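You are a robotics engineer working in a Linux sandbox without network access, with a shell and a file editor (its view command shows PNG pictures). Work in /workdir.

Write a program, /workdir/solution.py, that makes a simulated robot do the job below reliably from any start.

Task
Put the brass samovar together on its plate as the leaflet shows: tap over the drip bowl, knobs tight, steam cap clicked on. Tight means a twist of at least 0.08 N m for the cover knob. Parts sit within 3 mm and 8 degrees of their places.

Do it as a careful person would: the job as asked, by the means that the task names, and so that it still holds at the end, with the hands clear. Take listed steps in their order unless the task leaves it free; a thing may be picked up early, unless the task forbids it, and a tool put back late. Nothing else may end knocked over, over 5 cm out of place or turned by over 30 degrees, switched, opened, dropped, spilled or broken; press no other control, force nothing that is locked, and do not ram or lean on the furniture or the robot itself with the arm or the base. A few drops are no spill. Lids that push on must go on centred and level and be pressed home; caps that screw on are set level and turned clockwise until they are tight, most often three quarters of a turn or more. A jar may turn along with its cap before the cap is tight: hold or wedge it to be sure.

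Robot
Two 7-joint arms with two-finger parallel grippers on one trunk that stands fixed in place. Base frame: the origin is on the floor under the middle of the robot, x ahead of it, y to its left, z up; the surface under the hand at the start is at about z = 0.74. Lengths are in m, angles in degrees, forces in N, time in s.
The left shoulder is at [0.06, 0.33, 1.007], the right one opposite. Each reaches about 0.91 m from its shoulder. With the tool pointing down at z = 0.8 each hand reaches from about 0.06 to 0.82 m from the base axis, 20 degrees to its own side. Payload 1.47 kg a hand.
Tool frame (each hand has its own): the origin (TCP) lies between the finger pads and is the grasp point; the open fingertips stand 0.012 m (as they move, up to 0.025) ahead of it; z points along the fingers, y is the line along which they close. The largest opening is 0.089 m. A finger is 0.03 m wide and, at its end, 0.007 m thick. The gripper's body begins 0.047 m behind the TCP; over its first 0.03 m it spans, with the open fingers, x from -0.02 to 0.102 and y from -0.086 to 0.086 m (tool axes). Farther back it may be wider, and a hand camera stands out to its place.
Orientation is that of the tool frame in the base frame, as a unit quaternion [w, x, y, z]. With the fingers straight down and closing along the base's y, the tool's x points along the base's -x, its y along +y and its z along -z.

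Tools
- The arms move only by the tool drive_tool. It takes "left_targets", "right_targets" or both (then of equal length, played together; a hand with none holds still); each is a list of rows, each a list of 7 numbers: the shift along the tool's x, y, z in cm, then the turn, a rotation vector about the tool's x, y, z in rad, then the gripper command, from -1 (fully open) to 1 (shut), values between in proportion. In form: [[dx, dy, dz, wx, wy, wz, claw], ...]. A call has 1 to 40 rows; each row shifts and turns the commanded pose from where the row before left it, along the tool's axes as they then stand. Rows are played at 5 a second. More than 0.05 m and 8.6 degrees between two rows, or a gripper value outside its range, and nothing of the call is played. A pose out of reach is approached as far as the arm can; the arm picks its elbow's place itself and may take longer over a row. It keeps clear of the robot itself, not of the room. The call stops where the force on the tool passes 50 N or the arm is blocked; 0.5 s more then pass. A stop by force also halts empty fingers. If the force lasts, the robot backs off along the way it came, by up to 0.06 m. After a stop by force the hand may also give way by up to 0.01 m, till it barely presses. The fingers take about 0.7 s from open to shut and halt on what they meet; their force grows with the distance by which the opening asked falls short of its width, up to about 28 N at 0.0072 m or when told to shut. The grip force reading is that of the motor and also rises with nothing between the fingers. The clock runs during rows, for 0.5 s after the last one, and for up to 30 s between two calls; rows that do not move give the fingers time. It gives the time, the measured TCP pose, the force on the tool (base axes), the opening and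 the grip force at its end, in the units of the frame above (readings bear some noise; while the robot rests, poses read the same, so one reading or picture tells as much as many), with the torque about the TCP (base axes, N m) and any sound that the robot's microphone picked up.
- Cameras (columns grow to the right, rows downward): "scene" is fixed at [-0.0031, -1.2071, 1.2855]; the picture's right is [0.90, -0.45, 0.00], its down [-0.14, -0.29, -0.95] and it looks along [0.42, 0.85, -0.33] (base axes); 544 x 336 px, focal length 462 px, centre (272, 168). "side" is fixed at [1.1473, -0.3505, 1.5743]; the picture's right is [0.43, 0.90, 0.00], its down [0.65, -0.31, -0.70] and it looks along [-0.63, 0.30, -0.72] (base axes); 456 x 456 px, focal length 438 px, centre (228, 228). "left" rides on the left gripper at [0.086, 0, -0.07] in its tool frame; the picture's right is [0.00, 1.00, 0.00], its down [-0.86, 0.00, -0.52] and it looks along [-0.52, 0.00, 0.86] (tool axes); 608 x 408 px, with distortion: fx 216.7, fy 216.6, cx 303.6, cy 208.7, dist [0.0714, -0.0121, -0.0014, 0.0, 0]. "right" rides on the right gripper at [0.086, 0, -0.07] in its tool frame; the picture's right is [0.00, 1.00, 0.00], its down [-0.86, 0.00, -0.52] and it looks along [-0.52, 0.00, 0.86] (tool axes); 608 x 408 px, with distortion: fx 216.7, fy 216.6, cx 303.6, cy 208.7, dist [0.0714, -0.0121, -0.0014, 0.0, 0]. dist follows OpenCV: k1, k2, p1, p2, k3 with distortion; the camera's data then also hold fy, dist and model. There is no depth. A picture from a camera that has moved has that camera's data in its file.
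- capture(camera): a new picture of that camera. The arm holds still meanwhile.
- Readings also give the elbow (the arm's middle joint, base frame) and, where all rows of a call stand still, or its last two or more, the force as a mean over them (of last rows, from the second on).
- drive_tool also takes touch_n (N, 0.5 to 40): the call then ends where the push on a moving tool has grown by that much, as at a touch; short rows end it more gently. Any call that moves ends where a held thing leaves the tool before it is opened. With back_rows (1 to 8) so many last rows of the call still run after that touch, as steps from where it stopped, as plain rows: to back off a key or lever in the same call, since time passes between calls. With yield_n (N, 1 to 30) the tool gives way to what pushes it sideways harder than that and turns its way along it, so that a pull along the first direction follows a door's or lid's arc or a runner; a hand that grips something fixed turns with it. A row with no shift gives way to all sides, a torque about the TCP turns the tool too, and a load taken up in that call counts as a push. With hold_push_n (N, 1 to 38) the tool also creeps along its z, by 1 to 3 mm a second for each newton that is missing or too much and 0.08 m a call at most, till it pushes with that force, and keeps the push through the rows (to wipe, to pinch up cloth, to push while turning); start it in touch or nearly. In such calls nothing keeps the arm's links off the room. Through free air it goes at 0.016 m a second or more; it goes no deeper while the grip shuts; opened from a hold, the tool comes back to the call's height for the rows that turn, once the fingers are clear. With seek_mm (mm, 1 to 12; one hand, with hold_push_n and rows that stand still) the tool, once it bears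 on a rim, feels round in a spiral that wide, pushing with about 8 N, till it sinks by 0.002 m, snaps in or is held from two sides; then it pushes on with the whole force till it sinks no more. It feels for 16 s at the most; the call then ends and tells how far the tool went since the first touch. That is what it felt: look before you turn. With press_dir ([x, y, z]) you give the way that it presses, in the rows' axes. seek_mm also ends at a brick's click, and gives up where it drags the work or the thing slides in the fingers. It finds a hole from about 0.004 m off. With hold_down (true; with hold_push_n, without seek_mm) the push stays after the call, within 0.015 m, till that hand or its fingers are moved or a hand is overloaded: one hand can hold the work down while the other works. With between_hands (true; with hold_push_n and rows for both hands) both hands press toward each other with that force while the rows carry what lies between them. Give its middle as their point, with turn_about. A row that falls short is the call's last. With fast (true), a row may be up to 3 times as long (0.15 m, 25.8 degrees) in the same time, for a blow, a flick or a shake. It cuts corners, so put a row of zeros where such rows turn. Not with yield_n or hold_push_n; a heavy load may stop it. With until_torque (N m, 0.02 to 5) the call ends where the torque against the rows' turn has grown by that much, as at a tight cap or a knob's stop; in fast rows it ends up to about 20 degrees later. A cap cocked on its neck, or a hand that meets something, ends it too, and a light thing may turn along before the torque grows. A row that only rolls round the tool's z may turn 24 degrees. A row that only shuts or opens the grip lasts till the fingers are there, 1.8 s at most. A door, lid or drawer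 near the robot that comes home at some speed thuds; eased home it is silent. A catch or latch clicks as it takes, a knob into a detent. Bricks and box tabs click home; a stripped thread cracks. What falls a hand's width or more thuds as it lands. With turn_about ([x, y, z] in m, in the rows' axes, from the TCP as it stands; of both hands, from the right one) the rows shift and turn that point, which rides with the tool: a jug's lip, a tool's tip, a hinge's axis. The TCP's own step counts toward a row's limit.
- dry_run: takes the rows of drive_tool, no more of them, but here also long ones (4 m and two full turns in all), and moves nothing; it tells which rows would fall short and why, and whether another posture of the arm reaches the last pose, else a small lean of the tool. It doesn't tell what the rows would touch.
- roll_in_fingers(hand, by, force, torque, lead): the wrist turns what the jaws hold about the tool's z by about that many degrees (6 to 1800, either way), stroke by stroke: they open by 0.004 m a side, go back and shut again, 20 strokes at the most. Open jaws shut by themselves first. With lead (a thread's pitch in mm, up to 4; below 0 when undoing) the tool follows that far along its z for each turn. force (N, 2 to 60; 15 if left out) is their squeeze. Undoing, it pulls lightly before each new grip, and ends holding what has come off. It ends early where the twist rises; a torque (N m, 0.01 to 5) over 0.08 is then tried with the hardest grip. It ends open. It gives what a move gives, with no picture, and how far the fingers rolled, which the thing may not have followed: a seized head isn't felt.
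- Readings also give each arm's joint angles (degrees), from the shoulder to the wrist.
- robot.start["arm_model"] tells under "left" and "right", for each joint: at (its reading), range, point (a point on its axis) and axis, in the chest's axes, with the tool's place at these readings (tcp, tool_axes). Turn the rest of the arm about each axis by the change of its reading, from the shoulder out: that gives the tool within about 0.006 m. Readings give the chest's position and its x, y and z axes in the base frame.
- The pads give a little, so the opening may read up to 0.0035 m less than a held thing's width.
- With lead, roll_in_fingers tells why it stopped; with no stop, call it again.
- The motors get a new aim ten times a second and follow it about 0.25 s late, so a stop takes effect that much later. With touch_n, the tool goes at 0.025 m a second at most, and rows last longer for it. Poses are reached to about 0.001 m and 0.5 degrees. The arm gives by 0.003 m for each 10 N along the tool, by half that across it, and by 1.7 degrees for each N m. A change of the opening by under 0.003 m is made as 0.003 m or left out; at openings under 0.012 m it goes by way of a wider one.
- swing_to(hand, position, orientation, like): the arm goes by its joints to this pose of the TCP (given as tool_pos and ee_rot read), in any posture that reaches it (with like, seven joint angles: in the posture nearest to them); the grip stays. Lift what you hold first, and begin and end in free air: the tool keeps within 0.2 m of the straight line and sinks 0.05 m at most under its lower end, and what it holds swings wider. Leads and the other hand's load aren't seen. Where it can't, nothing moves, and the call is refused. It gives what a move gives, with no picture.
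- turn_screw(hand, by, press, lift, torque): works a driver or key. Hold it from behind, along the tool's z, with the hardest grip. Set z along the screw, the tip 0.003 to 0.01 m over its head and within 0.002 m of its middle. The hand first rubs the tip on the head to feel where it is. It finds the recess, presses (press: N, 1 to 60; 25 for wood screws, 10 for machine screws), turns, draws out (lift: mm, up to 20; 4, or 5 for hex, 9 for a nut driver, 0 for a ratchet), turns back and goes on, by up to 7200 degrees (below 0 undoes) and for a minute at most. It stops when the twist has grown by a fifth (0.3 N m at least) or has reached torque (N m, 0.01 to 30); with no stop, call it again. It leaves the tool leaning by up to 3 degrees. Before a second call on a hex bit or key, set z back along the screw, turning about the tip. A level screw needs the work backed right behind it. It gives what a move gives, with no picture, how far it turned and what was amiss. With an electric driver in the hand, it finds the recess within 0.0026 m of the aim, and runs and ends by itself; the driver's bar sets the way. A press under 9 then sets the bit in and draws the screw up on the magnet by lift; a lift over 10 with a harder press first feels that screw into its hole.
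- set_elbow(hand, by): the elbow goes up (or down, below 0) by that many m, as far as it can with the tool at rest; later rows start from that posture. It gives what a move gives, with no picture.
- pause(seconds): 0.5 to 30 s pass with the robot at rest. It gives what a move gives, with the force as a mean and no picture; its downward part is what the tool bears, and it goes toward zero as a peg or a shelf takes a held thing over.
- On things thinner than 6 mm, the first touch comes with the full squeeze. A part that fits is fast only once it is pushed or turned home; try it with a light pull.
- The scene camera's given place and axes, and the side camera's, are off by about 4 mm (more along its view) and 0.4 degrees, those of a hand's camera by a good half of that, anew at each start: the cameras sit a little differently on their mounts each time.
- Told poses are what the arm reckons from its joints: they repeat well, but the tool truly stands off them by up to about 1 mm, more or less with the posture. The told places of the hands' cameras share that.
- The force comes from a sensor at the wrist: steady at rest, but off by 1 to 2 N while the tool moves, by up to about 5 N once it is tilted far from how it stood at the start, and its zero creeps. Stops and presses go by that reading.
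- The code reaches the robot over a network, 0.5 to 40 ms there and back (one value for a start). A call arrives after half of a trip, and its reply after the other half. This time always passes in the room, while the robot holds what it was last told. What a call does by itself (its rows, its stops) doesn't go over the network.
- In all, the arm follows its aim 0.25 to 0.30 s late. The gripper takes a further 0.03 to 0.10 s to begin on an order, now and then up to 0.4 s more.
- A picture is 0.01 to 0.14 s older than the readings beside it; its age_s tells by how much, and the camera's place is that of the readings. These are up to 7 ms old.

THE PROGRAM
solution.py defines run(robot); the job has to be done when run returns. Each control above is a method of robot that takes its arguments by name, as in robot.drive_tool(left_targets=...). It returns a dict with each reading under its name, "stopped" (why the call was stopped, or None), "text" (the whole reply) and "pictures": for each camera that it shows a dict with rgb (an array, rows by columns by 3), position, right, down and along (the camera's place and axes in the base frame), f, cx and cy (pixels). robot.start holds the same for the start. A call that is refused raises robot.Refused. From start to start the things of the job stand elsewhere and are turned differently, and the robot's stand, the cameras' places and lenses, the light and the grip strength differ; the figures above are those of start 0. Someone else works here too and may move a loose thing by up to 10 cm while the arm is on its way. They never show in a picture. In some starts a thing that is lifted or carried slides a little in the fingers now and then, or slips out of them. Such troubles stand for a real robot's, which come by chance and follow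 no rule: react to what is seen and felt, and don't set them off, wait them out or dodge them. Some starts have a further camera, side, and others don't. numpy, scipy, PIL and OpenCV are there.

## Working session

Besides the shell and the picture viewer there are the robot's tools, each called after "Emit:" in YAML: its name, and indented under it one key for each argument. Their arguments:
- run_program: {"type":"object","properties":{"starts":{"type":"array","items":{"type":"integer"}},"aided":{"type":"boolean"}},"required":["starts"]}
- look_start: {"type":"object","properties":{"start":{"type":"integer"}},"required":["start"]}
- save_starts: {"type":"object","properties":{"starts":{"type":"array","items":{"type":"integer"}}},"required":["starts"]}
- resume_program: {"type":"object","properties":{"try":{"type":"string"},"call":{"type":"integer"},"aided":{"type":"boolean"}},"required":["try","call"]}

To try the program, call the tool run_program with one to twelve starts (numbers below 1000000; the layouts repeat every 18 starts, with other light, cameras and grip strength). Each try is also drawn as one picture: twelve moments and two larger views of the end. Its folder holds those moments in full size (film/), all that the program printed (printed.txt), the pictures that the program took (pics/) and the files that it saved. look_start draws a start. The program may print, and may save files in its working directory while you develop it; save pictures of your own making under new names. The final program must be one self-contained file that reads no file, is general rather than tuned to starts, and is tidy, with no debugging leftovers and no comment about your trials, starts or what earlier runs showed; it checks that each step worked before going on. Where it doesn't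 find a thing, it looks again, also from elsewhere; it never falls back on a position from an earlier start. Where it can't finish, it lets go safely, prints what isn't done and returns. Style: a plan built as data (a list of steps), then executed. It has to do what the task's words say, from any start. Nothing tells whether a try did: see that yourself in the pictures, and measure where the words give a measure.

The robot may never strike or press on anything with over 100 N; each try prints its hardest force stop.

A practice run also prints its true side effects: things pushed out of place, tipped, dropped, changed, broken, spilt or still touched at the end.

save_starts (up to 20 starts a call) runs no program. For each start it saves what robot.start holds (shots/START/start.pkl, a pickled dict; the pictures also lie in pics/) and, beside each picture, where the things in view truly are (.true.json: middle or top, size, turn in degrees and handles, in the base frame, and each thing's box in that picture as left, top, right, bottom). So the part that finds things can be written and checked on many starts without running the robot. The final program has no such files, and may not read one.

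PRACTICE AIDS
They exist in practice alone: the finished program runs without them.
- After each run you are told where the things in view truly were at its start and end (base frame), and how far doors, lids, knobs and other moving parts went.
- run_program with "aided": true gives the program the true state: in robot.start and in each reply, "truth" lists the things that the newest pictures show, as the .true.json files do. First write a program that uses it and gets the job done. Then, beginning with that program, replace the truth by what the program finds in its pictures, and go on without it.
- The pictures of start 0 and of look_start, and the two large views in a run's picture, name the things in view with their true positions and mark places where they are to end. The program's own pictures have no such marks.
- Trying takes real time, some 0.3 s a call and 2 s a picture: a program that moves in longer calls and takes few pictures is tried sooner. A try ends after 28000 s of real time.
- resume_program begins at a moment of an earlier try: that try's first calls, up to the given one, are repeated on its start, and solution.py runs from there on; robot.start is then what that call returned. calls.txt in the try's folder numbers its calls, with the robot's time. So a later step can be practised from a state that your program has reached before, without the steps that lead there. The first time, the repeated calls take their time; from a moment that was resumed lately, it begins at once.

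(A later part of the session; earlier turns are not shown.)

```bash
cd /workdir; cat src/j_plan.py src/k_mover.py
```

```text
# ---------------------------------------------------------------- the plan

@dataclass(eq=False)
class Seat:
    """Where a part goes. at: its pose on the base. In millimetres: depth, how far it sinks in; lift, from how high
    it comes; short, how far above the seat it is let go; proud, how far above it stays until pressed or turned.
    push: the force (N) with which it may be helped in; guide: what it has to go over, if not the base."""
    part: str
    base: str
    at: np.ndarray
    depth: float
    lift: float
    short: float = 0
    proud: float = 0
    push: float = 0
    guide: str = None


SEATS = {
    'foot': Seat('foot', 'plate', placed(0, 0, 3.6), 4.5, 20, push=8),
    'drip bowl': Seat('bowl', 'plate', placed(-110, 0, 3.6), 4.5, 20, push=6),
    'tank': Seat('tank', 'foot', placed(0, 0, 38), 12, 28, push=5),
    'tap lever': Seat('lever', 'tank', placed(-89, 0, 40.5), 18, 32, short=5),
    'left handle': Seat('handle', 'tank', placed(0, 65.5, 88.4) @ turn(Z, 90), 17.6, 32),
    'right handle': Seat('handle', 'tank', placed(0, -65.5, 88.4) @ turn(Z, -90), 17.6, 32),
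    'fire tube': Seat('tube', 'tank', placed(0, 0, 14), 10, 126, push=6),
    'cover': Seat('cover', 'tank', placed(0, 0, 120), 5, 46, push=6, guide='fire tube'),
    'steam cap': Seat('cap', 'cover', placed(-43.3, 0, 9.7), 7.6, 21, proud=2.2),
    'left knob': Seat('knob', 'cover', placed(0, 46.5, 9.4), 11, 24, proud=4.9),
    'right knob': Seat('knob', 'cover', placed(0, -46.5, 9.4), 11, 24, proud=4.9),
    'crown': Seat('crown', 'fire tube', placed(0, 0, 128), 12, 26, push=6),
    'teapot': Seat('pot', 'crown', placed(0, 0, 26), 10, 24, push=5),
    'teapot top': Seat('lid', 'teapot', placed(0, 0, 61), 7, 20, push=4)}

# Each step is a method of the Fitter and its arguments.
PLAN = [('survey',),
        ('put', 'foot'), ('put', 'drip bowl'),
        ('put', 'tank'),
        ('put', 'tap lever'), ('put', 'left handle'), ('put', 'right handle'),
        ('put', 'fire tube'),
        ('put', 'cover'),
        ('put', 'steam cap'), ('click', 'steam cap'),
        ('put', 'left knob'), ('put', 'right knob'), ('tighten', 'left knob'), ('tighten', 'right knob'),
        ('put', 'crown'),
        ('put', 'teapot'),
        ('put', 'teapot top'),
        ('inspect',)]

TRIES = 6
PITCH = 0.8 * MM
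TIGHT = 0.08
# ---------------------------------------------------------------- moving one part

NUDGES = np.array([(0, 0, 0), (0, 0, 0), (1, 0, 0), (-1, 0, 0), (0, 1, 0), (0, -1, 0)]) * MM


def nearest_alike(kind, at, wanted):
    """Of the poses in which a part looks as it does at at, the one nearest to wanted."""
    relative = inverse(at) @ wanted
    angle = np.degrees(np.arctan2(relative[1, 0] - relative[0, 1], relative[0, 0] + relative[1, 1]))
    return at @ turn(Z, angle - wrap(angle, 360 / kind.turns) if kind.turns else angle)


class Mover(Bench):
    """Takes parts and lowers them into seats. seated: the things in their seats; tried: the holds used so far."""

    def __init__(self, robot):
        super().__init__(robot)
        self.seated = {'board': self.board, 'plate': self.plate}
        self.tried = []

    def goal(self, seat):
        at = self.seated[seat.base].at @ seat.at
        if seat.guide:
            guide = self.seated[seat.guide]
            at = shift((apply(guide.at, Z * guide.kind.shape.high[2]) - at[:3, 3]) * (1, 1, 0)) @ at
        return at

    # ---- choosing a way

    def staleness(self, way):
        """What it costs that this hold is like one that has been tried."""
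        tool = way.at @ way.grip
        return sum(3 for arm, old in self.tried if arm is way.arm and distance(old, tool) < 0.02 and angle_between(old, tool) < 25)

    def transfers(self, thing, seat):
        goal = self.goal(seat)
        rise = max(0.04, seat.lift * MM) if np.linalg.norm((thing.at - goal)[:2, 3]) < 0.06 else 0.04
        found = transfers(self.arms, thing, rise, shift(Z * seat.short * MM) @ goal, (seat.lift - seat.short) * MM)
        for way in found:
            way.cost += self.staleness(way)
        return sorted(found, key=lambda way: way.cost)

    def free_spots(self, thing):
        """Places on the board (its frame) with much room round them and in easy reach."""
        radius = thing.kind.shape.radius
        grid = np.array(list(product(np.arange(-0.14, 0.15, 0.02), np.arange(-0.38, 0.39, 0.02), [0])))
        grid = grid[abs(grid[:, 0]) < 0.15 - radius / 2]
        places = apply(self.board.at, grid)
        others = np.concatenate([apply(t.at, t.kind.skin) for t in self.room.known(thing)])
        others = others[others[:, 2] > places[0, 2] + 0.002]
        room = (cdist(places[:, :2], others[:, :2]) - 0.3 * np.minimum(others[:, 2] - places[0, 2], 0.2)).min(1) - radius
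        score = 25 * np.minimum(room, 0.08) - 3 * abs(places[:, 0] - 0.5) - 2 * abs(abs(places[:, 1]) - 0.2)
        score -= np.linalg.norm(places - thing.middle, axis=1)
        spots = []
        while len(spots) < 3 and np.any(room > 0):
            spots.append(grid[np.argmax(np.where(room > 0, score, -np.inf))])
            room[np.linalg.norm(grid - spots[-1], axis=1) < 0.12] = 0
        return spots

    def lay_bys(self, thing, spot, rest):
        """Seats on the board at this spot for a thing in this rest, turned in every way."""
        rest = rest @ shift(-thing.kind.shape.middle)
        rest = shift(spot - Z * apply(rest, thing.kind.skin)[:, 2].min()) @ rest
        upright = tilt_of(rest) < 1
        yaws = range(0, 360, 360 if upright and not thing.kind.turns else 30)
        return [Seat(thing.kind.name, 'board', turn(Z, yaw, spot) @ rest, 0, 30, short=0 if upright else 2) for yaw in yaws]

    def rests(self, thing):
        """The sure ways for a thing to lie, then leans from which it may topple into one, the most upright first."""
        sure = [turn(Y, tilt) for tilt in LAYS.get(thing.kind.name, (0,))]
        now, axis = pose(thing.at[:3, :3]), rotation_vector(align(thing.at[:3, 2], Z))
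        return sure, [turn(axis, tilt_of(now) - tilt) @ now for tilt in (*range(30, int(tilt_of(now)) - 20, 15), tilt_of(now))]

    def plan(self, thing, seat):
        """Where to take a thing next, to its seat or to a lay-by on the way, and the transfers that lead there."""
        ways = self.transfers(thing, seat)
        if ways:
            return seat, ways
        spots, (sure, leaning), dead_ends = self.free_spots(thing), self.rests(thing), []
        for spot, rest in product(spots, sure):
            found = []
            for stop in self.lay_bys(thing, spot, rest):
                ways = self.transfers(thing, stop)
                onward = ways and self.transfers(Thing(thing.name, thing.kind, self.goal(stop)), seat)
                if onward:
                    found.append((ways[0].cost + onward[0].cost - 2 * np.log(len(onward)), stop, ways))
                elif ways and tilt_of(rest) < tilt_of(thing.at) - 20:
                    dead_ends.append((stop, ways))
            if found:
                return min(found, key=lambda entry: entry[0])[1:]
        if dead_ends:
            return dead_ends[0]
        for rest, spot in product(leaning, spots[:2]):
            found = [(stop, self.transfers(thing, stop)) for stop in self.lay_bys(thing, spot, rest)]
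            if any(ways for _, ways in found):
                return min(found, key=lambda entry: entry[1][0].cost if entry[1] else np.inf)
        raise Setback(f'no way to take the {thing.name}')

    # ---- taking

    def come_near(self, thing, ways):
        """Bring the open hand of the best of these ways close to the thing; the way that it took."""
        arm, hold = ways[0].arm, ways[0].hold
        ways = [way for way in ways if way.arm is arm and way.hold is hold][:60]
        arm.set_gap(hold.gap)
        number = arm.reach_any(np.array([way.back for way in ways]), np.array([2 * way.cost for way in ways]), 0.0005)
        way = ways[number or 0]
        self.tried.append((arm, way.at @ way.grip))
        if number is None:
            raise Setback(f'no free way to the {thing.name}')
        return way

    def close_in(self, thing, way):
        """Feel the last stretch forward until the thing lies between the fingers."""
        arm, tool = way.arm, nearest_alike(thing.kind, thing.at, way.at) @ way.grip
        arm.move(tool @ shift(0, 0, -way.hold.depths[0] * MM - 0.015))
        arm.glide(tool, 0.005, touch_n=4)
        if distance(arm.tool, tool) > 0.003:
            raise Setback(f'the fingers met something on their way to the {thing.name}')

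    def take(self, thing, ways, views):
        self.park(ways[0].arm.other)
        way = self.come_near(thing, ways)
        arm, views = way.arm, [*views, way.arm.view()]
        refine(thing, views, self.room)
        if self.appraise(thing, views[-1:]) < 0.25:
            raise Setback(f'the {thing.name} is not where it was')
        thing.at = nearest_alike(thing.kind, thing.at, way.at)
        self.close_in(thing, way)
        arm.grip(way.hold.width * MM)
        arm.load, arm.in_hand, arm.held_at = thing, inverse(arm.tool) @ thing.at, arm.gap
        arm.in_hand[1, 3] = inverse(way.grip)[1, 3]
        arm.move(shift(Z * way.rise) @ arm.aim, 0.01)
        return way

    # ---- placing

    def bring(self, arm, seat):
        """Carry the load to above its seat, turned so that the hand can lower it."""
        thing, grip = arm.load, inverse(arm.in_hand)
        ats = self.goal(seat) @ thing.kind.symmetries
        least = np.min([self.room.hand_room(shift(Z * height * MM) @ ats @ grip, arm.gap + 0.006, [thing])
                        for height in np.linspace(seat.short + seat.proud, seat.lift, 4)], 0)
        good = least > np.clip(least.max() - 0.0005, -0.001, 0.001)
        roomy = np.zeros(good.sum(), int), shift(Z * seat.short * MM) @ ats[good], np.clip(least[good], 0.0005, 0.005)
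        found = stations(arm, thing, grip[None], roomy, (seat.lift - seat.short) * MM)
        self.park(arm.other)
        if arm.reach_any(found.lifted, found.cost, 0.001) is None:
            raise Setback(f'no free way to bring the {thing.name}')

    def sight(self, arm, seat, views):
        """Fit the load, which may have slid in the fingers, and what it is to go on; how well both are borne out."""
        base = self.seated[seat.guide or seat.base]
        thing, others, expected = arm.load, self.room.known(), arm.load.at
        lever = thing.middle - apply(arm.tool, Z * (fingertip(arm.gap) - 0.007))
        firm, slid = (belief(place, angle, arm.tool[:3, :3], lever)
                      for place, angle in ((0.0004, (1.5, 1.5, 2)), ((0.003, 0.0006, 0.003), (3, 8, 3))))
        moved = Thing(thing.name, thing.kind, expected)
        fit({thing: firm}, views, others)
        if track(moved, slid, views, others) > likeness(thing, views, others) + 0.03:
            thing.at, firm = moved.at, slid
        if base.kind.body:
            spin_about_axis(base, views, others, 4)
        stands = {} if base in (self.board, self.plate) else {base: belief((0.0015, 0.0015, 0.0005), (0.3, 0.3, 2))}
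        fit({thing: firm, **stands}, views, others, (5, 3, 2, 2), expected)
        arm.in_hand = inverse(arm.tool) @ thing.at
        return likeness(thing, views, others), 1 if base is self.board else borne_out(base, views, others)

    def target(self, arm, seat, height):
        """The tool pose that holds the load this high (mm) over its seat."""
        return shift(Z * height * MM) @ nearest_alike(arm.load.kind, self.goal(seat), arm.load.at) @ inverse(arm.in_hand)

    def make_room(self, arm, tools):
        """Park the other arm if it is in the way of these tool poses; whether it could stay."""
        bodies = np.array([arm.body(joints) for joints in (arm.joints, *arm.postures(tools))])
        if ball_clearance(bodies[..., :3], bodies[0, :, 3], arm.other.body()).min() > 0.012:
            return True
        self.park(arm.other)
        return False

    def line_up(self, arm, seat, eyes):
        """Hold the load straight over its seat as both cameras see it, the other one from elsewhere than these eyes;
        whether that camera still watches."""
        thing, watching = arm.load, False
        for _ in range(4):
            if watching:
                seen = arm.other.view()
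            else:
                seen = seat.base != 'board' and arm.other.look_at(
                    thing.marks(0.02), 0.11 + thing.kind.shape.radius, (20, 8, 35, 50, 65), [arm.tool @ MOUNT, *eyes], [thing])
            own = arm.view()
            if min(self.sight(arm, seat, [own, seen] if seen else [own])) < 0.2 and seat.base != 'board':
                raise Setback(f'the {thing.name} or its seat is not where it was')
            hover, low = (self.target(arm, seat, height) for height in (seat.lift, seat.short + seat.proud))
            way = np.r_[arm.line(arm.tool, hover, 0.02), arm.line(hover, low, 0.02)]
            if len(arm.postures(way)) < len(way) or self.room.hand_room(way, arm.gap + 0.003, [thing]).min() < -0.001:
                self.bring(arm, seat)
                watching = False
                continue
            close = np.linalg.norm((hover @ arm.in_hand - thing.at)[:2, 3]) < 0.003 and angle_between(arm.tool, hover) < 2.5
            watching = self.make_room(arm, np.r_[way, [low @ shift(0, 0, -BACK)]] if close else way[:1]) and bool(seen)
            arm.move(hover, 0.005)
            if close:
                eyes += [seen.eye] if seen and not eyes else []
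                return watching
        raise Setback(f'the {thing.name} could not be lined up')

    def lower(self, arm, seat, nudge):
        """Let the load down until it bears; whether that is in its seat."""
        hover, near, end = (shift(nudge) @ self.target(arm, seat, height)
                            for height in (seat.lift, seat.depth + 3, seat.short or seat.proud - 5))
        slack = np.clip(seat.depth / 2, 2.3, 3)

        def excess():
            return (arm.load.at - self.goal(seat))[2, 3] / MM - seat.short - seat.proud

        if nudge.any():
            arm.move(hover)
        stopped = arm.drive(np.r_[arm.line(hover, near, 0.005), arm.line(near, end, 0.002)], touch_n=3)
        if stopped and seat.push and excess() > 1:
            stopped = arm.glide(end, 0.002, touch_n=seat.push)
        if not stopped and not seat.short:
            arm.glide(shift(Z * (arm.tool - arm.aim)[2, 3]) @ arm.aim)
        if abs(excess()) < slack or seat.base == 'board':
            return True
        arm.move(hover, 0.008)
        return False

    def place(self, arm, seat):
        """Put the load into a seat, still holding it; whether the other camera watches."""
        self.bring(arm, seat)
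        eyes = []
        for nudge in NUDGES:
            watching = self.line_up(arm, seat, eyes)
            if self.lower(arm, seat, nudge):
                return watching
        raise Setback(f'the {arm.load.name} would not go in')

    def let_go(self, arm, gap):
        arm.load = None
        arm.set_gap(gap)
        arm.move(arm.aim @ shift(0, 0, -BACK))

    # ---- after a setback

    def put_aside(self, arm):
        """Set the load down on the board in any way that the hand allows."""
        thing = arm.load
        self.back_off(arm)
        for rest, spot in product(sum(self.rests(thing), []), self.free_spots(thing)):
            for stop in self.lay_bys(thing, spot, rest):
                with suppress(Setback):
                    self.place(arm, stop)
                    self.let_go(arm, min(arm.gap + 0.01, OPEN))
                if arm.load is None:
                    return

    def back_off(self, arm):
        """Move the hand away from whatever it is close to, by the freer of two ways."""
        if arm.load is None and arm.claw == 1 and arm.gap > 0.002:
            arm.set_gap(arm.gap + 0.006)
        if arm.clearance(arm.joints[None])[0] < 0.01:
            ways = [arm.line(arm.aim, end, 0.005) for end in (arm.aim @ shift(0, 0, -BACK), shift(Z * BACK) @ arm.aim)]
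            ways = [way[:len(arm.postures(way))] for way in ways]
            arm.drive(max(ways, key=lambda way: np.sum(arm.clearance(arm.postures(way)) + 0.2) if len(way) else 0), touch_n=6)

    def withdraw(self):
        """Empty both hands and take them out of the way."""
        for arm in sorted(self.arms, key=lambda arm: arm.load is not None):
            with suppress(Setback):
                if arm.load is not None:
                    self.put_aside(arm)
                self.back_off(arm)
        for arm in (*self.arms, self.arms[0]):
            with suppress(Setback):
                self.park(arm)
```

```bash
cd /workdir; cat src/l_fitter.py; for f in h off ov p1 why x1 lib show ed data; do echo "### $f"; cat dev/$f.py; done
```

```text
# ---------------------------------------------------------------- the steps of the plan

class Fitter(Mover):
    """Carries out the plan. done: the steps that have been carried out and still hold."""

    def __init__(self, robot):
        super().__init__(robot)
        self.done = set()

    # ---- putting a part in its seat

    def choose(self, seat):
        """The loose part that goes most easily to a seat, and the arm that is to look at it."""
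        for thing in self.loose:
            if thing.at is None and thing not in self.room.missing:
                with suppress(Setback):
                    self.find(thing)
        free = [t for t in self.loose if t.kind.name == seat.part and t not in self.seated.values()]
        if all(thing.at is None for thing in free):
            self.find(free[0])
        free = sorted((t for t in free if t.at is not None), key=lambda t: distance(t.at, self.goal(seat)))
        if distance(free[0].at, self.goal(seat)) < 0.04:
            free = free[:1]
        found = [(way, thing) for thing in free for way in self.transfers(thing, seat)[:1]]
        if not found:
            return free[0], None
        way, thing = min(found, key=lambda pair: pair[0].cost)
        return thing, way.arm

    def put(self, name):
        seat = SEATS[name]
        thing, arm = self.choose(seat)
        self.link.sounds.clear()
        for _ in range(4):
            there, views = self.examine(thing, arm)
            if not there:
                thing.lose()
                views = self.find(thing)
            stop, ways = self.plan(thing, seat)
            way = self.take(thing, ways, views)
            arm = way.arm
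            watching = self.place(arm, stop)
            self.let_go(arm, way.hold.gap)
            if stop is seat:
                self.check(name, thing, [arm.view(), arm.other.view()] if watching else [arm.view()], seat.proud)
                self.seated[name] = thing
                return
        raise Setback(f'the {thing.name} could not be brought into a useful position')

    def sits(self, thing, goal, views):
        """Fit a part to these views; whether they show it at the goal pose."""
        others = self.room.known()
        if thing.kind.body:
            spin_about_axis(thing, views, others, 8)
        fit({thing: belief((0.001, 0.001, 0.0015), (1, 1, 2))}, views, others)
        thing.at = nearest_alike(thing.kind, thing.at, goal)
        off = inverse(goal) @ thing.at
        return (np.linalg.norm(off[:3, 3]) < 0.003 and tilt_of(off) < 6.5 and abs(heading(off[:3, 0])) < 5
                and borne_out(thing, views, others) > 0.25)

    def check(self, name, thing, views, proud):
        """Make sure that a part is in its seat, with a closer look in case of doubt."""
        goal, before = shift(Z * proud * MM) @ self.goal(SEATS[name]), thing.at
        if not self.sits(thing, goal, views):
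            thing.at, views = before, []
            for arm in self.arms:
                views += self.look(arm, thing.marks(), 0.12 + 1.2 * thing.kind.shape.radius, (25, 40, 10, 60), views, [thing])
            track(thing, belief(0.002, 4), views, self.room.known())
            if not self.sits(thing, goal, views):
                raise Setback(f'the {name} is not in its seat')
        thing.at = shift(Z * (goal - thing.at)[2, 3]) @ align(thing.at[:3, 2], Z, thing.middle) @ thing.at

    # ---- the steam cap

    def clicked(self):
        return any('snap' in sound or 'click' in sound for sound in self.link.sounds)

    def click(self, name):
        """Press the cap home with the shut fingers, a little harder each time, until it is heard to click."""
        cap = self.seated[name]
        ways = [way for arm in self.arms for way in holds_in_place(arm, cap, PRESS)[0]]
        if not ways:
            raise Setback(f'no way to press the {name}')
        ways.sort(key=lambda way: way.cost + self.staleness(way) + way.arm.effort(way.back))
        self.park(ways[0].arm.other)
        way = self.come_near(cap, ways)
        arm = way.arm
        self.close_in(cap, way)
        free = arm.reading('wrist_force')[2]
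        arm.glide(shift(-Z * 0.006) @ arm.aim, 0.001, touch_n=2.5)
        touching = arm.aim
        for _ in range(14):
            if self.clicked() or arm.reading('wrist_force')[2] - free > 20 or distance(arm.tool, touching) > 0.005:
                break
            arm.glide(shift(-Z * 0.001) @ arm.aim)
        arm.glide(touching, 0.002)
        arm.move(touching @ shift(0, 0, -BACK))
        arm.set_gap(0.03)
        if not self.clicked():
            raise Setback(f'the {name} did not click')
        self.check(name, cap, [arm.view()], 0)

    # ---- the knobs

    def tighten(self, name):
        """Screw a knob down with one hand while the other one holds the cover by its cap or its other knob."""
        knob = self.seated[name]
        anchors = [t for t in self.seated.values() if t.kind.name in STEADY and t is not knob]
        standing, knob.at = knob.at, shift(Z * (self.goal(SEATS[name]) - knob.at)[2, 3]) @ knob.at
        for arm in self.arms:
            arm.set_gap(0.029)
        found = [twist for arm in self.arms for twist in twists(arm, knob, anchors)]
        knob.at = standing
        if not found:
            raise Setback(f'no way to turn the {name}')
        _, way, angle, anchor, steady = min(found, key=lambda t: t[0] + self.staleness(t[1]) + self.staleness(t[4]))
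        arm = way.arm
        self.park(arm)
        self.come_near(anchor, [steady])
        self.come_near(knob, [way])
        self.refit(anchor)
        self.close_in(anchor, steady)
        arm.other.grip(steady.hold.width * MM)
        self.refit(knob)
        knob.at = shift(Z * (way.at - knob.at)[2, 3]) @ knob.at
        self.close_in(knob, way)
        twist = self.wind(arm, knob.middle, angle)
        self.let_go(arm, TWIST.gap)
        self.let_go(arm.other, steady.hold.gap)
        if twist < 1.2 * TIGHT:
            knob.at = standing
            raise Setback(f'the {name} did not get tight')
        self.check(name, knob, [arm.view(), arm.other.view()], 0)

    def refit(self, thing):
        """Fit a small upright part on the cover to both cameras' views."""
        fit({thing: belief((0.001, 0.001, 0.001), 0.05)}, [arm.view() for arm in self.arms], self.room.known())

    def wind(self, arm, axis, angle):
        """Turn what lies between the fingers clockwise about the upright through axis, in strokes of this angle,
        until it is tight; the twist that it took."""
        start = arm.aim
        step = 20 if start[2, 2] < -0.9999 else 8

        def arc(first, last, step):
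            angles = np.linspace(first, last, int(abs(last - first) / step) + 2)[1:]
            return np.array([shift(-Z * PITCH * a / 360) @ turn(Z, -a, axis) @ start for a in angles])

        def reopen():
            reached = (heading(start[:3, 1]) - heading(arm.aim[:3, 1]) + 10) % 360 - 10
            arm.set_gap(TWIST.gap)
            if distance(arm.aim, arc(0, reached, step)[-1]) > 1e-5:
                arm.glide(arc(0, reached, step)[-1])
            if arm.drive(arc(reached, 0, step * 1.07)):
                raise Setback('the hand was stopped beside the knob')

        def twist():
            arm.drive(np.array([arm.aim] * 3))
            return (arm.reading('moment') + np.cross(arm.tool[:3, 3] - axis, arm.reading('wrist_force')))[2]

        felt = [0]
        for _ in range(int(9 * 360 / angle)):
            arm.grip(TWIST.width * MM)
            stopped = arm.drive(arc(0, angle, step), until_torque=0.05)
            reopen()
            if stopped:
                arm.grip(TWIST.width * MM)
                slack, felt = twist(), []
                for tool in arc(0, min(angle, 60), 4):
                    arm.drive(tool[None])
                    felt.append(twist() - slack)
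                    if np.mean(felt[-2:]) > 1.7 * TIGHT:
                        break
                if np.mean(felt[-2:]) > 1.2 * TIGHT:
                    break
                reopen()
        return np.mean(felt[-2:])

    # ---- the whole

    def inspect(self):
        """Look the samovar over from both sides. What has left its seat is to be put there anew."""
        parts = {name: thing for name, thing in self.seated.items() if name in SEATS}
        points, views = np.concatenate([thing.marks()[::3] for thing in (self.plate, *parts.values())]), []
        for arm in self.arms:
            views += self.look(arm, points, 0.2 + 0.4 * np.ptp(points[:, 2]), (30, 45, 15), views, [self.plate, *parts.values()])
        if borne_out(self.plate, views, self.room.known()) < 0.25:
            self.find_plate(views)
        for name, thing in reversed(parts.items()):
            if borne_out(thing, views, self.room.known()) > 0.25:
                continue
            try:
                self.check(name, thing, views, (thing.at - self.goal(SEATS[name]))[2, 3] / MM)
            except Setback as setback:
                if any(name in (SEATS[other].base, SEATS[other].guide) for other in self.seated if other in SEATS):
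                    print(f'{setback}, and other parts rest on it')
                else:
                    print(setback)
                    del self.seated[name]
                    self.done -= {step for step in self.done if name in step}

    def work(self, plan):
        """Carry out the steps in their order, each with some tries; the steps that are left undone."""
        tries = Counter()
        while left := [step for step in plan if step not in self.done]:
            step = left[0]
            if tries[step] == TRIES:
                break
            tries[step] += 1
            try:
                getattr(self, step[0])(*step[1:])
                if all(earlier in self.done for earlier in plan[:plan.index(step)]):
                    self.done.add(step)
                self.tried.clear()
            except Setback as setback:
                print(f"{' '.join(step)}: {setback}")
                self.withdraw()
                if plan[0] in self.done:
                    with suppress(Setback):
                        self.inspect()
        self.withdraw()
        return left


def run(robot):
    left = Fitter(robot).work(PLAN)
    print('Not done: ' + ', '.join(' '.join(step) for step in left) if left else 'The samovar is put together.')
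### h
# ---- practice harness
import pickle, time, os, sys, json, traceback
from PIL import Image
TRUE_NAMES={'keyhole plate':'plate','samovar foot':'foot','drip bowl':'bowl','samovar tank':'tank','tap lever':'lever','fire tube':'tube','tank cover':'cover','side handle':'handle','chimney crown':'crown','little teapot':'pot','little teapot top':'lid','cover knob':'knob','steam cap':'cap'}
class Spy:
    def __init__(s, robot, n=0):
        s.r=robot; s.n=n; s.start=robot.start; s.Refused=robot.Refused; s.log=open('log.txt','a'); s.truth=None; s.t0=time.time()
    def __getattr__(s, name):
        def call(**k):
            try: r=getattr(s.r,name)(**k)
            except s.Refused as e:
                print('REFUSED',name,np.round(k.get('like',0)),e,file=s.log,flush=True); raise
            s.n+=1
            if r.get('truth'): s.truth=r['truth']
            side=k.get('hand') or k.get('camera') or ('left' if 'left_targets' in k else 'right')
            o={a:b for a,b in k.items() if not a.endswith('targets') and a not in('position','orientation','like','hand','camera')}
            rows=k.get(side+'_targets'); d=f"{len(rows)}x{np.round(np.sum(rows,0)[:6],2).tolist()} c{rows[-1][6]:.2f}" if rows else ''
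            g=lambda n:r.get(side+'_'+n)
            print(s.n,f"t{r.get('clock')} r{time.time()-s.t0:.0f}",name,side,d,o or '',*([] if name=='capture' else [g('tool_pos'),*([np.round(g('joint angles')).astype(int).tolist()] if name=='swing_to' else []),'F',g('wrist_force'),'M',g('moment'),'gap',g('finger_gap'),g('grasp_force'),(r.get('stopped') or '').split(';')[0],{a:b for a,b in r.items() if 'sound' in a or 'heard' in a} or '']),file=s.log,flush=True)
            if name in('roll_in_fingers',) or 'seek_mm' in k or r.get('stopped') or 'click' in r.get('text','') or 'thud' in r.get('text',''): print('   TEXT',[l for l in r['text'].split('\n') if not l.startswith(('left_','right_','chest','clock','left joints','right joints','stopped in row'))],file=s.log,flush=True)
            return r
        return call
def dump_state(B):
    return dict(things={t.name:t.at for t in B.room.things},counter=B.room.counter,done={PLAN.index(s):t.name for s,t in B.done.items()},
        arms=[dict(rest=a.rest,claw=a.claw,cam=a.camera.__dict__,load=a.load and a.load.name,in_hand=a.in_hand) for a in B.arms],n=B.link.robot.n,
        readings={k:v for k,v in B.link.readings.items() if k!='pictures'},model=B.link.robot.model)
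def load_state(B,S):
    N={t.name:t for t in B.room.things}
    for n,a in S['things'].items(): N[n].at=a
    B.room.counter=S['counter']; B.room.clutter=0; B.done={PLAN[k]:N[n] for k,n in S['done'].items()}
    for a,d in zip(B.arms,S['arms']):
        a.claw=d['claw']; a.camera.__dict__.update(d['cam']); a.load=N.get(d['load']); a.in_hand=d['in_hand']
def checkpoint(B,tag):
    pickle.dump(dump_state(B),open(f'state_{B.link.robot.n}.pkl','wb')); print(f'== {tag} at call {B.link.robot.n} clock {B.link.readings["clock"]} real {time.time()-B.link.robot.t0:.0f}',flush=True)
    print('==',tag,file=B.link.robot.log,flush=True)
def draw(things,v,others,c,r,n=330):
    d=unit(c-v.eye[:3,3]); u=unit(np.cross(d,Z if abs(d[2])<.95 else -v.eye[:3,1])); w=np.cross(u,d); F=pose(np.array([u,w,-d]).T,c); res=2*r/n
    j,i=np.meshgrid(np.arange(n)-n/2+.5,np.arange(n)-n/2+.5); uv=v.project(apply(F,np.stack([j*res,-i*res,0*j],-1))).astype(np.float32)-.5
    im=cv2.remap((255*(v.rgb/255.)**.7).astype(np.uint8),uv[...,0],uv[...,1],cv2.INTER_CUBIC); D=np.linalg.norm(c-v.eye[:3,3])
    for t,col in zip(things,[(255,0,0),(0,60,255),(0,200,0),(255,0,255)]*5):
        pts,_=t.kind.shape.edges(apply(inverse(t.at),v.eye[:3,3]),res*5); pts=apply(t.at,pts); pts=pts[v.sees(pts,[o for o in others if o.name!=t.name])]
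        q=apply(inverse(F),pts); q=q[:,:2]*(D/(D-q[:,2]))[:,None]/res*[1,-1]+n/2
        for a,b in q.astype(int):
            if 0<=a<n-1 and 0<=b<n-1: im[b:b+2,a:a+2]=col
    return im
def pack(v): return dict(v.__dict__,camera=v.camera.__dict__,fingers=[f.at for f in v.fingers],grains={},tints={},bustle=None)
def snap(B,tag,things,views,c=None,r=None):
    t=things[0]; c=t.middle if c is None else c; r=r or t.kind.shape.radius*1.25+.008; os.makedirs('dbg',exist_ok=True); name=f'dbg/{B.link.robot.n:03d}_{tag}'
    Image.fromarray(np.concatenate([draw(things,v,B.room.known(),c,r) for v in views],1)).save(name+'.png')
    pickle.dump((dump_state(B),[t.name for t in things],[pack(v) for v in views]),open(name+'.pkl','wb'))
def against_truth(B,thing):
    T=[t for t in B.link.robot.truth or [] if TRUE_NAMES.get(t['name'])==thing.kind.name]
    if not T: return ''
    t=min(T,key=lambda t:np.linalg.norm(thing.middle-t['centre']))
    return f"true-mine {((t['centre']-thing.middle)*1000).round(1)} tilt {t['tilt']}/{tilt_of(thing.at):.1f} yaw {t['yaw']+90}/{heading(thing.at[:3,0]):.1f}"
def hook(cls,name,after):
    f=getattr(cls,name)
    def g(self,*a,**k):
        r=f(self,*a,**k); after(self,r,*a,**k); return r
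    setattr(cls,name,g)
def begin(robot,resume=None):
    S=resume and pickle.load(open(f'/workdir/runs/{resume}','rb'))
    spy=Spy(robot,S['n'] if S else 0)
    spy.model=S['model'] if S else robot.start['arm_model']
    spy.start=dict(S['readings'] if S else {},**{**robot.start,'arm_model':spy.model})
    B=Fitter(spy)
    def trace(tag,things,views):
        snap(B,tag+'_'+things[0].kind.name,things,views)
        if spy.truth:
            for t in things: print('    ',tag,t.name,against_truth(B,t))
    B.trace=trace
    if S: load_state(B,S)
    return B
### off
from ov import *
exec(compile(open('/workdir/dev/h.py').read(),'/workdir/dev/h.py','exec'))
class Kin:
    """kinematic stand-in for the robot"""
    Refused=KeyError
    def __init__(s,readings,model,n=0):
        s.base=pickle.load(open('../shots/0/start.pkl','rb')); s.start=dict(s.base,**readings); s.start['arm_model']=model; s.model=model; s.r=dict(s.start,stopped=None); s.n=n; s.t=0; s.calls=0; s.B=None
    def arm(s,h): return s.B.arms[h=='right']
    def put(s,h,q):
        T=s.arm(h).chain.forward(q[None])[0][0]; s.r=dict(s.r); s.r[h+'_joint angles']=q; s.r[h+'_tool_pos']=T[:3,3]; s.r[h+'_ee_rot']=Rotation.from_matrix(T[:3,:3]).as_quat(scalar_first=True); s.calls+=1; return s.r
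    def swing_to(s,hand,position,orientation,like):
        s.t+=.6+abs(np.array(like)-s.r[hand+'_joint angles']).max()/50; return s.put(hand,np.array(like))
    def drive_tool(s,**k):
        h='left' if 'left_targets' in k else 'right'; a=s.arm(h); q=np.array(s.r[h+'_joint angles']); T=a.chain.forward(q[None])[0][0]
        for r in k[h+'_targets']:
            T=T@pose(spin(r[3:6])[:3,:3],np.array(r[:3])/100); q,g=a.chain.follow(q[None],T[None]); q=q[0]; s.t+=.2
            if not g[0]: s.bad=getattr(s,'bad',0)+1
        s.t+=.5; s.r=dict(s.r); s.r[h+'_finger_gap']=max(OPEN*(1-r[6])/2,getattr(s,'width',0) if r[6]>.99 else 0); return s.put(h,q)
    def capture(s,camera): s.pics=getattr(s,'pics',0)+1; return s.base
def restore(path):
    S=pickle.load(open('../runs/'+path,'rb')); V=None
    if isinstance(S,tuple): S,names,V=S
    k=Kin(S['readings'],S['model'],S['n']); B=k.B=Fitter(k); load_state(B,S)
    if V is None: return B
    out=[]
    for d in V:
        v=View.__new__(View); v.__dict__.update(d); del v.__dict__['bustle']; v.camera=Camera(**d['camera']); v.fingers=[Thing('finger',KINDS['pad'],f) for f in d['fingers']]; out.append(v)
    N={t.name:t for t in B.room.things}
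    return B,[N[n] for n in names],out
### ov
from data import *
NAMES={'keyhole plate':'plate','samovar foot':'foot','drip bowl':'bowl','samovar tank':'tank','tap lever':'lever','fire tube':'tube','tank cover':'cover','side handle':'handle','chimney crown':'crown','little teapot':'pot','little teapot top':'lid','cover knob':'knob','steam cap':'cap','samovar parts board':'board','samovar leaflet':'leaflet'}
def overlay(t,v,n=200,margin=1.2,dots=True,others=(),c=None,r=None):
    c=t.middle if c is None else c; r=t.kind.shape.radius*margin if r is None else r
    d=unit(c-v.eye[:3,3]); u=unit(np.cross(d,-v.eye[:3,1])); w=np.cross(u,d)
    F=pose(np.array([u,w,-d]).T,c); res=r*2/n
    im=plane(v,F,n,n,res,0)
    if dots:
      for t in [t]+list(others):
        pts,_=t.kind.shape.edges(apply(inverse(t.at),v.eye[:3,3]),res*4); pts=apply(t.at,pts); pts=pts[v.sees(pts,[o for o in others if o is not t])] if len(others) else pts; q=apply(inverse(F),pts); D=np.linalg.norm(c-v.eye[:3,3])
        q=q[:,:2]*(D/(D-q[:,2]))[:,None]/res*[1,-1]+n/2
        for a,b in q.astype(int):
            if 0<=a<n-1 and 0<=b<n-1: im[b:b+1+(n>250),a:a+1+(n>250)]=(0,60,255) if t.kind.shape.solids[0].colour in('brass','copper') and t.kind.name!='handle' else (255,0,0)
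    return im
RUNS=[f'007_start{i}' for i in(0,1,2,5,12,13,14,17)]
class Fake:
    Refused=KeyError
    def __init__(s,n): s.start=pickle.load(open(f'../shots/{n%18}/start.pkl','rb'))
def unpack(D,B):
    V=[]
    for d in D:
        v=View.__new__(View); v.__dict__.update(d); a=B.arms[d['hand']=='right']; a.camera.__dict__.update(d['camera']); v.camera=a.camera
        v.fingers=[Thing('finger',KINDS['pad'],f) for f in d['fingers']]; V.append(v)
    return V
def bench(run):
    n=int(run.split('start')[1]); B=Bench(Fake(n)); D,ats,rests,rd=pickle.load(open(f'../runs/{run}/survey.pkl','rb'))
    for t,a in zip(B.room.things,ats): t.at=a
    for a,r in zip(B.arms,rests): a.rest=r
    B.link.readings=rd; B.room.clutter=0; B.room.counter=B.board.at[1,3]+.6
    return B,unpack(D,B)
def layout(n):
    run=[r for r in sorted(os.listdir('../runs')) if r[:3] in('007','008') and r.endswith(f'start{n}') and os.path.exists(f'../runs/{r}/poses.pkl')][-1]
    B=Bench(Fake(n)); P=pickle.load(open(f'../runs/{run}/poses.pkl','rb'))
    for k,a in P: [t for t in B.room.things if t.kind.name==k and t.at is None][0].at=a
    B.room.clutter=0; B.room.counter=B.board.at[1,3]+.6; m=B.board.at[:3,3]; B.link.readings=dict(B.link.readings)
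    for a in B.arms:
        q,w=a.chain.solve(a.aimed((0.3,0.38*a.outward,1.25),m+(0.05,0.1*a.outward,0),X)[None],10); a.rest=q[np.argmin(a.chain.strain(q))]
        B.link.readings[a.side+'_joint angles']=a.rest
    return B
### p1
from ov import *
import sys
ST=[('foot','plate',placed(0,0,3.6),12),('bowl','plate',placed(-110,0,3.6),12),('tank','foot',placed(0,0,38),20),
('lever','tank',placed(-89,0,44),22),('handle','tank',placed(0,65.5,84.5)@turn(Z,90),30),('handle','tank',placed(0,-65.5,84.5)@turn(Z,-90),30),
('tube','tank',placed(0,0,14),120),('cover','tank',placed(0,0,120),45),('cap','cover',placed(-43.3,0,9.5),16),('knob','cover',placed(0,46.5,9.3),19),('knob','cover',placed(0,-46.5,9.3),19),
('crown','tube',placed(0,0,128),20),('pot','crown',placed(0,0,26),18),('lid','pot',placed(0,0,61),15)]
if __name__=='__main__':
  for n in map(int,sys.argv[1].split(',')):
    B=layout(n); done={'plate':B.plate}; left=list(B.loose); line=f'{n}:'; t0=time.time()
    for k,on,off,lift in ST:
        goal=done[on].at@off; best=[]
        for t in [t for t in left if t.kind.name==k]:
            f=transfers(B.arms,t,goal,lift*MM); best.append((f[0].cost if f else 99,t,f))
        c,t,f=min(best,key=lambda b:b[0])
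        if f:
            p=f[0]; line+=f' {k}:{p.arm.side[0]}{c:.0f}({180-tilt_of(p.at@p.grip):.0f},{180-tilt_of(goal@p.grip):.0f})' if c>11 or len(sys.argv)>2 else ''
        else: line+=f' {k}:NONE(tilt{tilt_of(t.at):.0f} {t.middle[0]:.2f},{t.middle[1]:.2f} z{t.middle[2]:.3f})'
        t.at=goal; left.remove(t); done[k]=t
    print(line,f't{time.time()-t0:.0f}',flush=True)
### why
from off import *
def why(B,t,st):
    goal=shift(0,0,st.short*MM)@B.goal(st); lift=(st.lift-st.short)*MM
    print(t.name,'tilt',round(tilt_of(t.at)),t.middle.round(3),'axis',t.at[:3,2].round(2))
    for h in HOLDS[t.kind.name]:
        g,c=h.grips(t.kind); lean=lambda n:sorted({round(heading((-g[k][2,2],-g[k][0,2]))) for k in n})
        lv=roomy_grips(B.room,t,goal,g,h,lift); tk=roomy_grips(B.room,t,t.at,g,h,.04)
        print(' hold',h.centre,len(g),'leave',lean(lv[0]),'take',lean(tk[0]),'both',len(set(lv[0])&set(tk[0])))
        for a in B.arms:
            s1=stations(a,t,g,tk,.04); s2=stations(a,t,g,lv,lift); print('   ',a.side,'take',lean(s1.grip),'leave',lean(s2.grip),'both',len(set(s1.grip)&set(s2.grip)))
if __name__=='__main__':
    B=restore(sys.argv[1]); st=PLAN[int(sys.argv[2])]
    for t in B.loose:
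        if t.kind.name==st.part and t not in B.done.values(): why(B,t,st)
### x1
RESUME='021_start8/state_313.pkl'
def extra(B): return [l for l in B.link.readings['text'].split('\n') if not l.startswith(('left','right','chest','clock'))]
def tr(B,*names):
    return [(TRUE_NAMES.get(t['name']),t['centre'],t['yaw'],t['tilt']) for t in B.link.robot.truth if TRUE_NAMES.get(t['name']) in names and t['centre'][2]>.8]
def run(robot):
    B=begin(robot,RESUME); a=B.arms[0]; st=PLAN[9]; knob=B.done[st]
    def rep(k): print(k,a.tool[:3,3],a.reading('wrist_force'),a.reading('moment'),a.joints[6],extra(B))
    try:
        rep('start')
        s=a.drive([a.aim@turn(Z,20*(j+1)) for j in range(6)],until_torque=.06); rep('120')
        a.drive([a.aim]*6,hold_push_n=10); rep('push')
        a.picture(); print(tr(B,'knob','cover','tank'))
        for k in range(30):
            s=a.drive([a.aim@turn(Z,3)]); 
            if abs(a.reading('moment')[2])>.02 or k%4==0: rep(k)
            if abs(a.reading('moment')[2])>.15: break
        a.picture(); print(tr(B,'knob','cover','tank'))
        a.drive([a.aim@turn(Z,-2)]); rep('back')
        for k in range(6):
            if a.reading('wrist_force')[2]<1.5: break
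            a.glide(shift(0,0,a.reading('wrist_force')[2]*.0003)@a.aim); rep('up')
        a.set_gap(.027)
        a.picture(); print(tr(B,'knob','cover','tank'))
    except Exception: traceback.print_exc(file=sys.stdout)
    checkpoint(B,'end')
### lib
import glob,os,sys,json,pickle,time
os.environ.setdefault('OPENBLAS_NUM_THREADS','1')
for _f in sorted(glob.glob('/workdir/src/*.py')):
    exec(compile(open(_f).read(),_f,'exec'))
from vis import load,save,tile
def quat_pose(p,q): return pose(Rotation.from_quat([q[1],q[2],q[3],q[0]]).as_matrix(),p)
def camera_pose(picture):
    axes = np.array([picture['right'], picture['down'], picture['along']]).T
    return pose(Rotation.from_matrix(axes).as_matrix(), picture['position'])


### show
import sys,glob
from vis import *
run=sys.argv[1]; fs=[f for p in sys.argv[2:] for f in sorted(glob.glob(f'/workdir/runs/{run}*/dbg/*{p}*.png'))]
print([f.split('/')[-1][:-4] for f in fs])
ims=[]
for f in fs:
    im=np.array(Image.open(f)); 
    for k in range(im.shape[1]//im.shape[0]):
        p=im[:,k*im.shape[0]:(k+1)*im.shape[0]].copy(); cv2.putText(p,f.split('/')[-1][:-4],(3,14),0,.5,(255,255,255),1); ims.append(p)
save(tile(ims[:12],4),'a')
### ed
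def sub(p,a,b,n=1):
    p='/workdir/'+p; s=open(p).read(); assert a in s,(p,a); assert n==0 or s.count(a)==n,(p,a,s.count(a)); open(p,'w').write(s.replace(a,b))
def between_marks(p,a,b,new):
    p='/workdir/'+p; s=open(p).read(); i=s.index(a); j=s.index(b,i) if b else len(s); open(p,'w').write(s[:i]+new+s[j:])
### data
from lib import *
def run_views(run):
    fs=sorted(f for f in glob.glob(f'../runs/{run}/pics/*.png') if '/000_' not in f)
    log=pickle.load(open(f'../runs/{run}/log.pkl','rb'))
    V=[]
    for h in('left','right'):
        items=[(f,l) for f,l in zip(fs,log) if l[2]==h]
        if not items: continue
        pics=[dict(l[6],rgb=load(f)['rgb']) for f,l in items]
        told=[inverse(quat_pose(l[3],l[4]))@camera_pose(p) for p,(f,l) in zip(pics,items)]
        tm=pose(Rotation.from_matrix([t[:3,:3] for t in told]).mean().as_matrix(),np.mean([t[:3,3] for t in told],0))
        op=[p for p,(f,l) in zip(pics,items) if len(l)<8 or l[7][h+'_finger_gap']>.088]
        mount,sup=calibrate_mount(op[:12])
        for p,(f,l) in zip(pics,items):
            tool=camera_pose(p)@inverse(tm)
            v=View(p,tool@mount); v.tool=tool; v.name=l[0]; v.hand=h; v.mount=mount; v.q=l[5]; v.log=l; v.told=tm
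            v.free[240:]=0
            V.append(v)
    return V
def truth(s):
    th={}
    for f in sorted(glob.glob(f'../shots/{s}/pics/*.true.json')):
        for t in json.load(open(f))['things']: th[(t['name'],tuple(t['centre']))]=t
    return list(th.values())
def plane(v,T,w,h,res,grid=0.01):
    j,i=np.meshgrid(np.arange(w)-w/2+.5,np.arange(h)-h/2+.5)
    P=apply(T,np.stack([j*res,-i*res,0*j],-1))
    uv=v.project(P).astype(np.float32)-.5
    im=cv2.remap((255*(v.rgb/255.)**.7).astype(np.uint8),uv[...,0],uv[...,1],cv2.INTER_CUBIC)
    if grid:
        for k in range(-100,100):
            a=int(round(w/2+k*grid/res)); b=int(round(h/2+k*grid/res)); col=(255,0,0) if k%5 else (0,0,255)
            if 0<=a<w: im[::(4 if k else 1),a]=col
            if 0<=b<h: im[b,::(4 if k else 1)]=col
    return im
def cached(run):
    f=f'/workdir/dev/cache_{run}.pkl'
    if not os.path.exists(f): pickle.dump([v.__dict__ for v in run_views(run)],open(f,'wb'))
    out=[]
    for d in pickle.load(open(f,'rb')):
        v=View.__new__(View); v.__dict__.update(d); out.append(v)
    return out
def survey(run):
    log,things=pickle.load(open(f'../runs/{run}/log.pkl','rb')); V=[]
    for h in('left','right'):
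        L=[l for l in log if l['side']==h]
        cam=Camera(calibrate_mount([l['pic'] for l in L[:2]]))
        for l in L:
            v=View(l['pic'],cam,l['tool']); mask_hand(v,OPEN); v.tag=l['tag']; v.hand=h; V.append(v)
    return V,things
```

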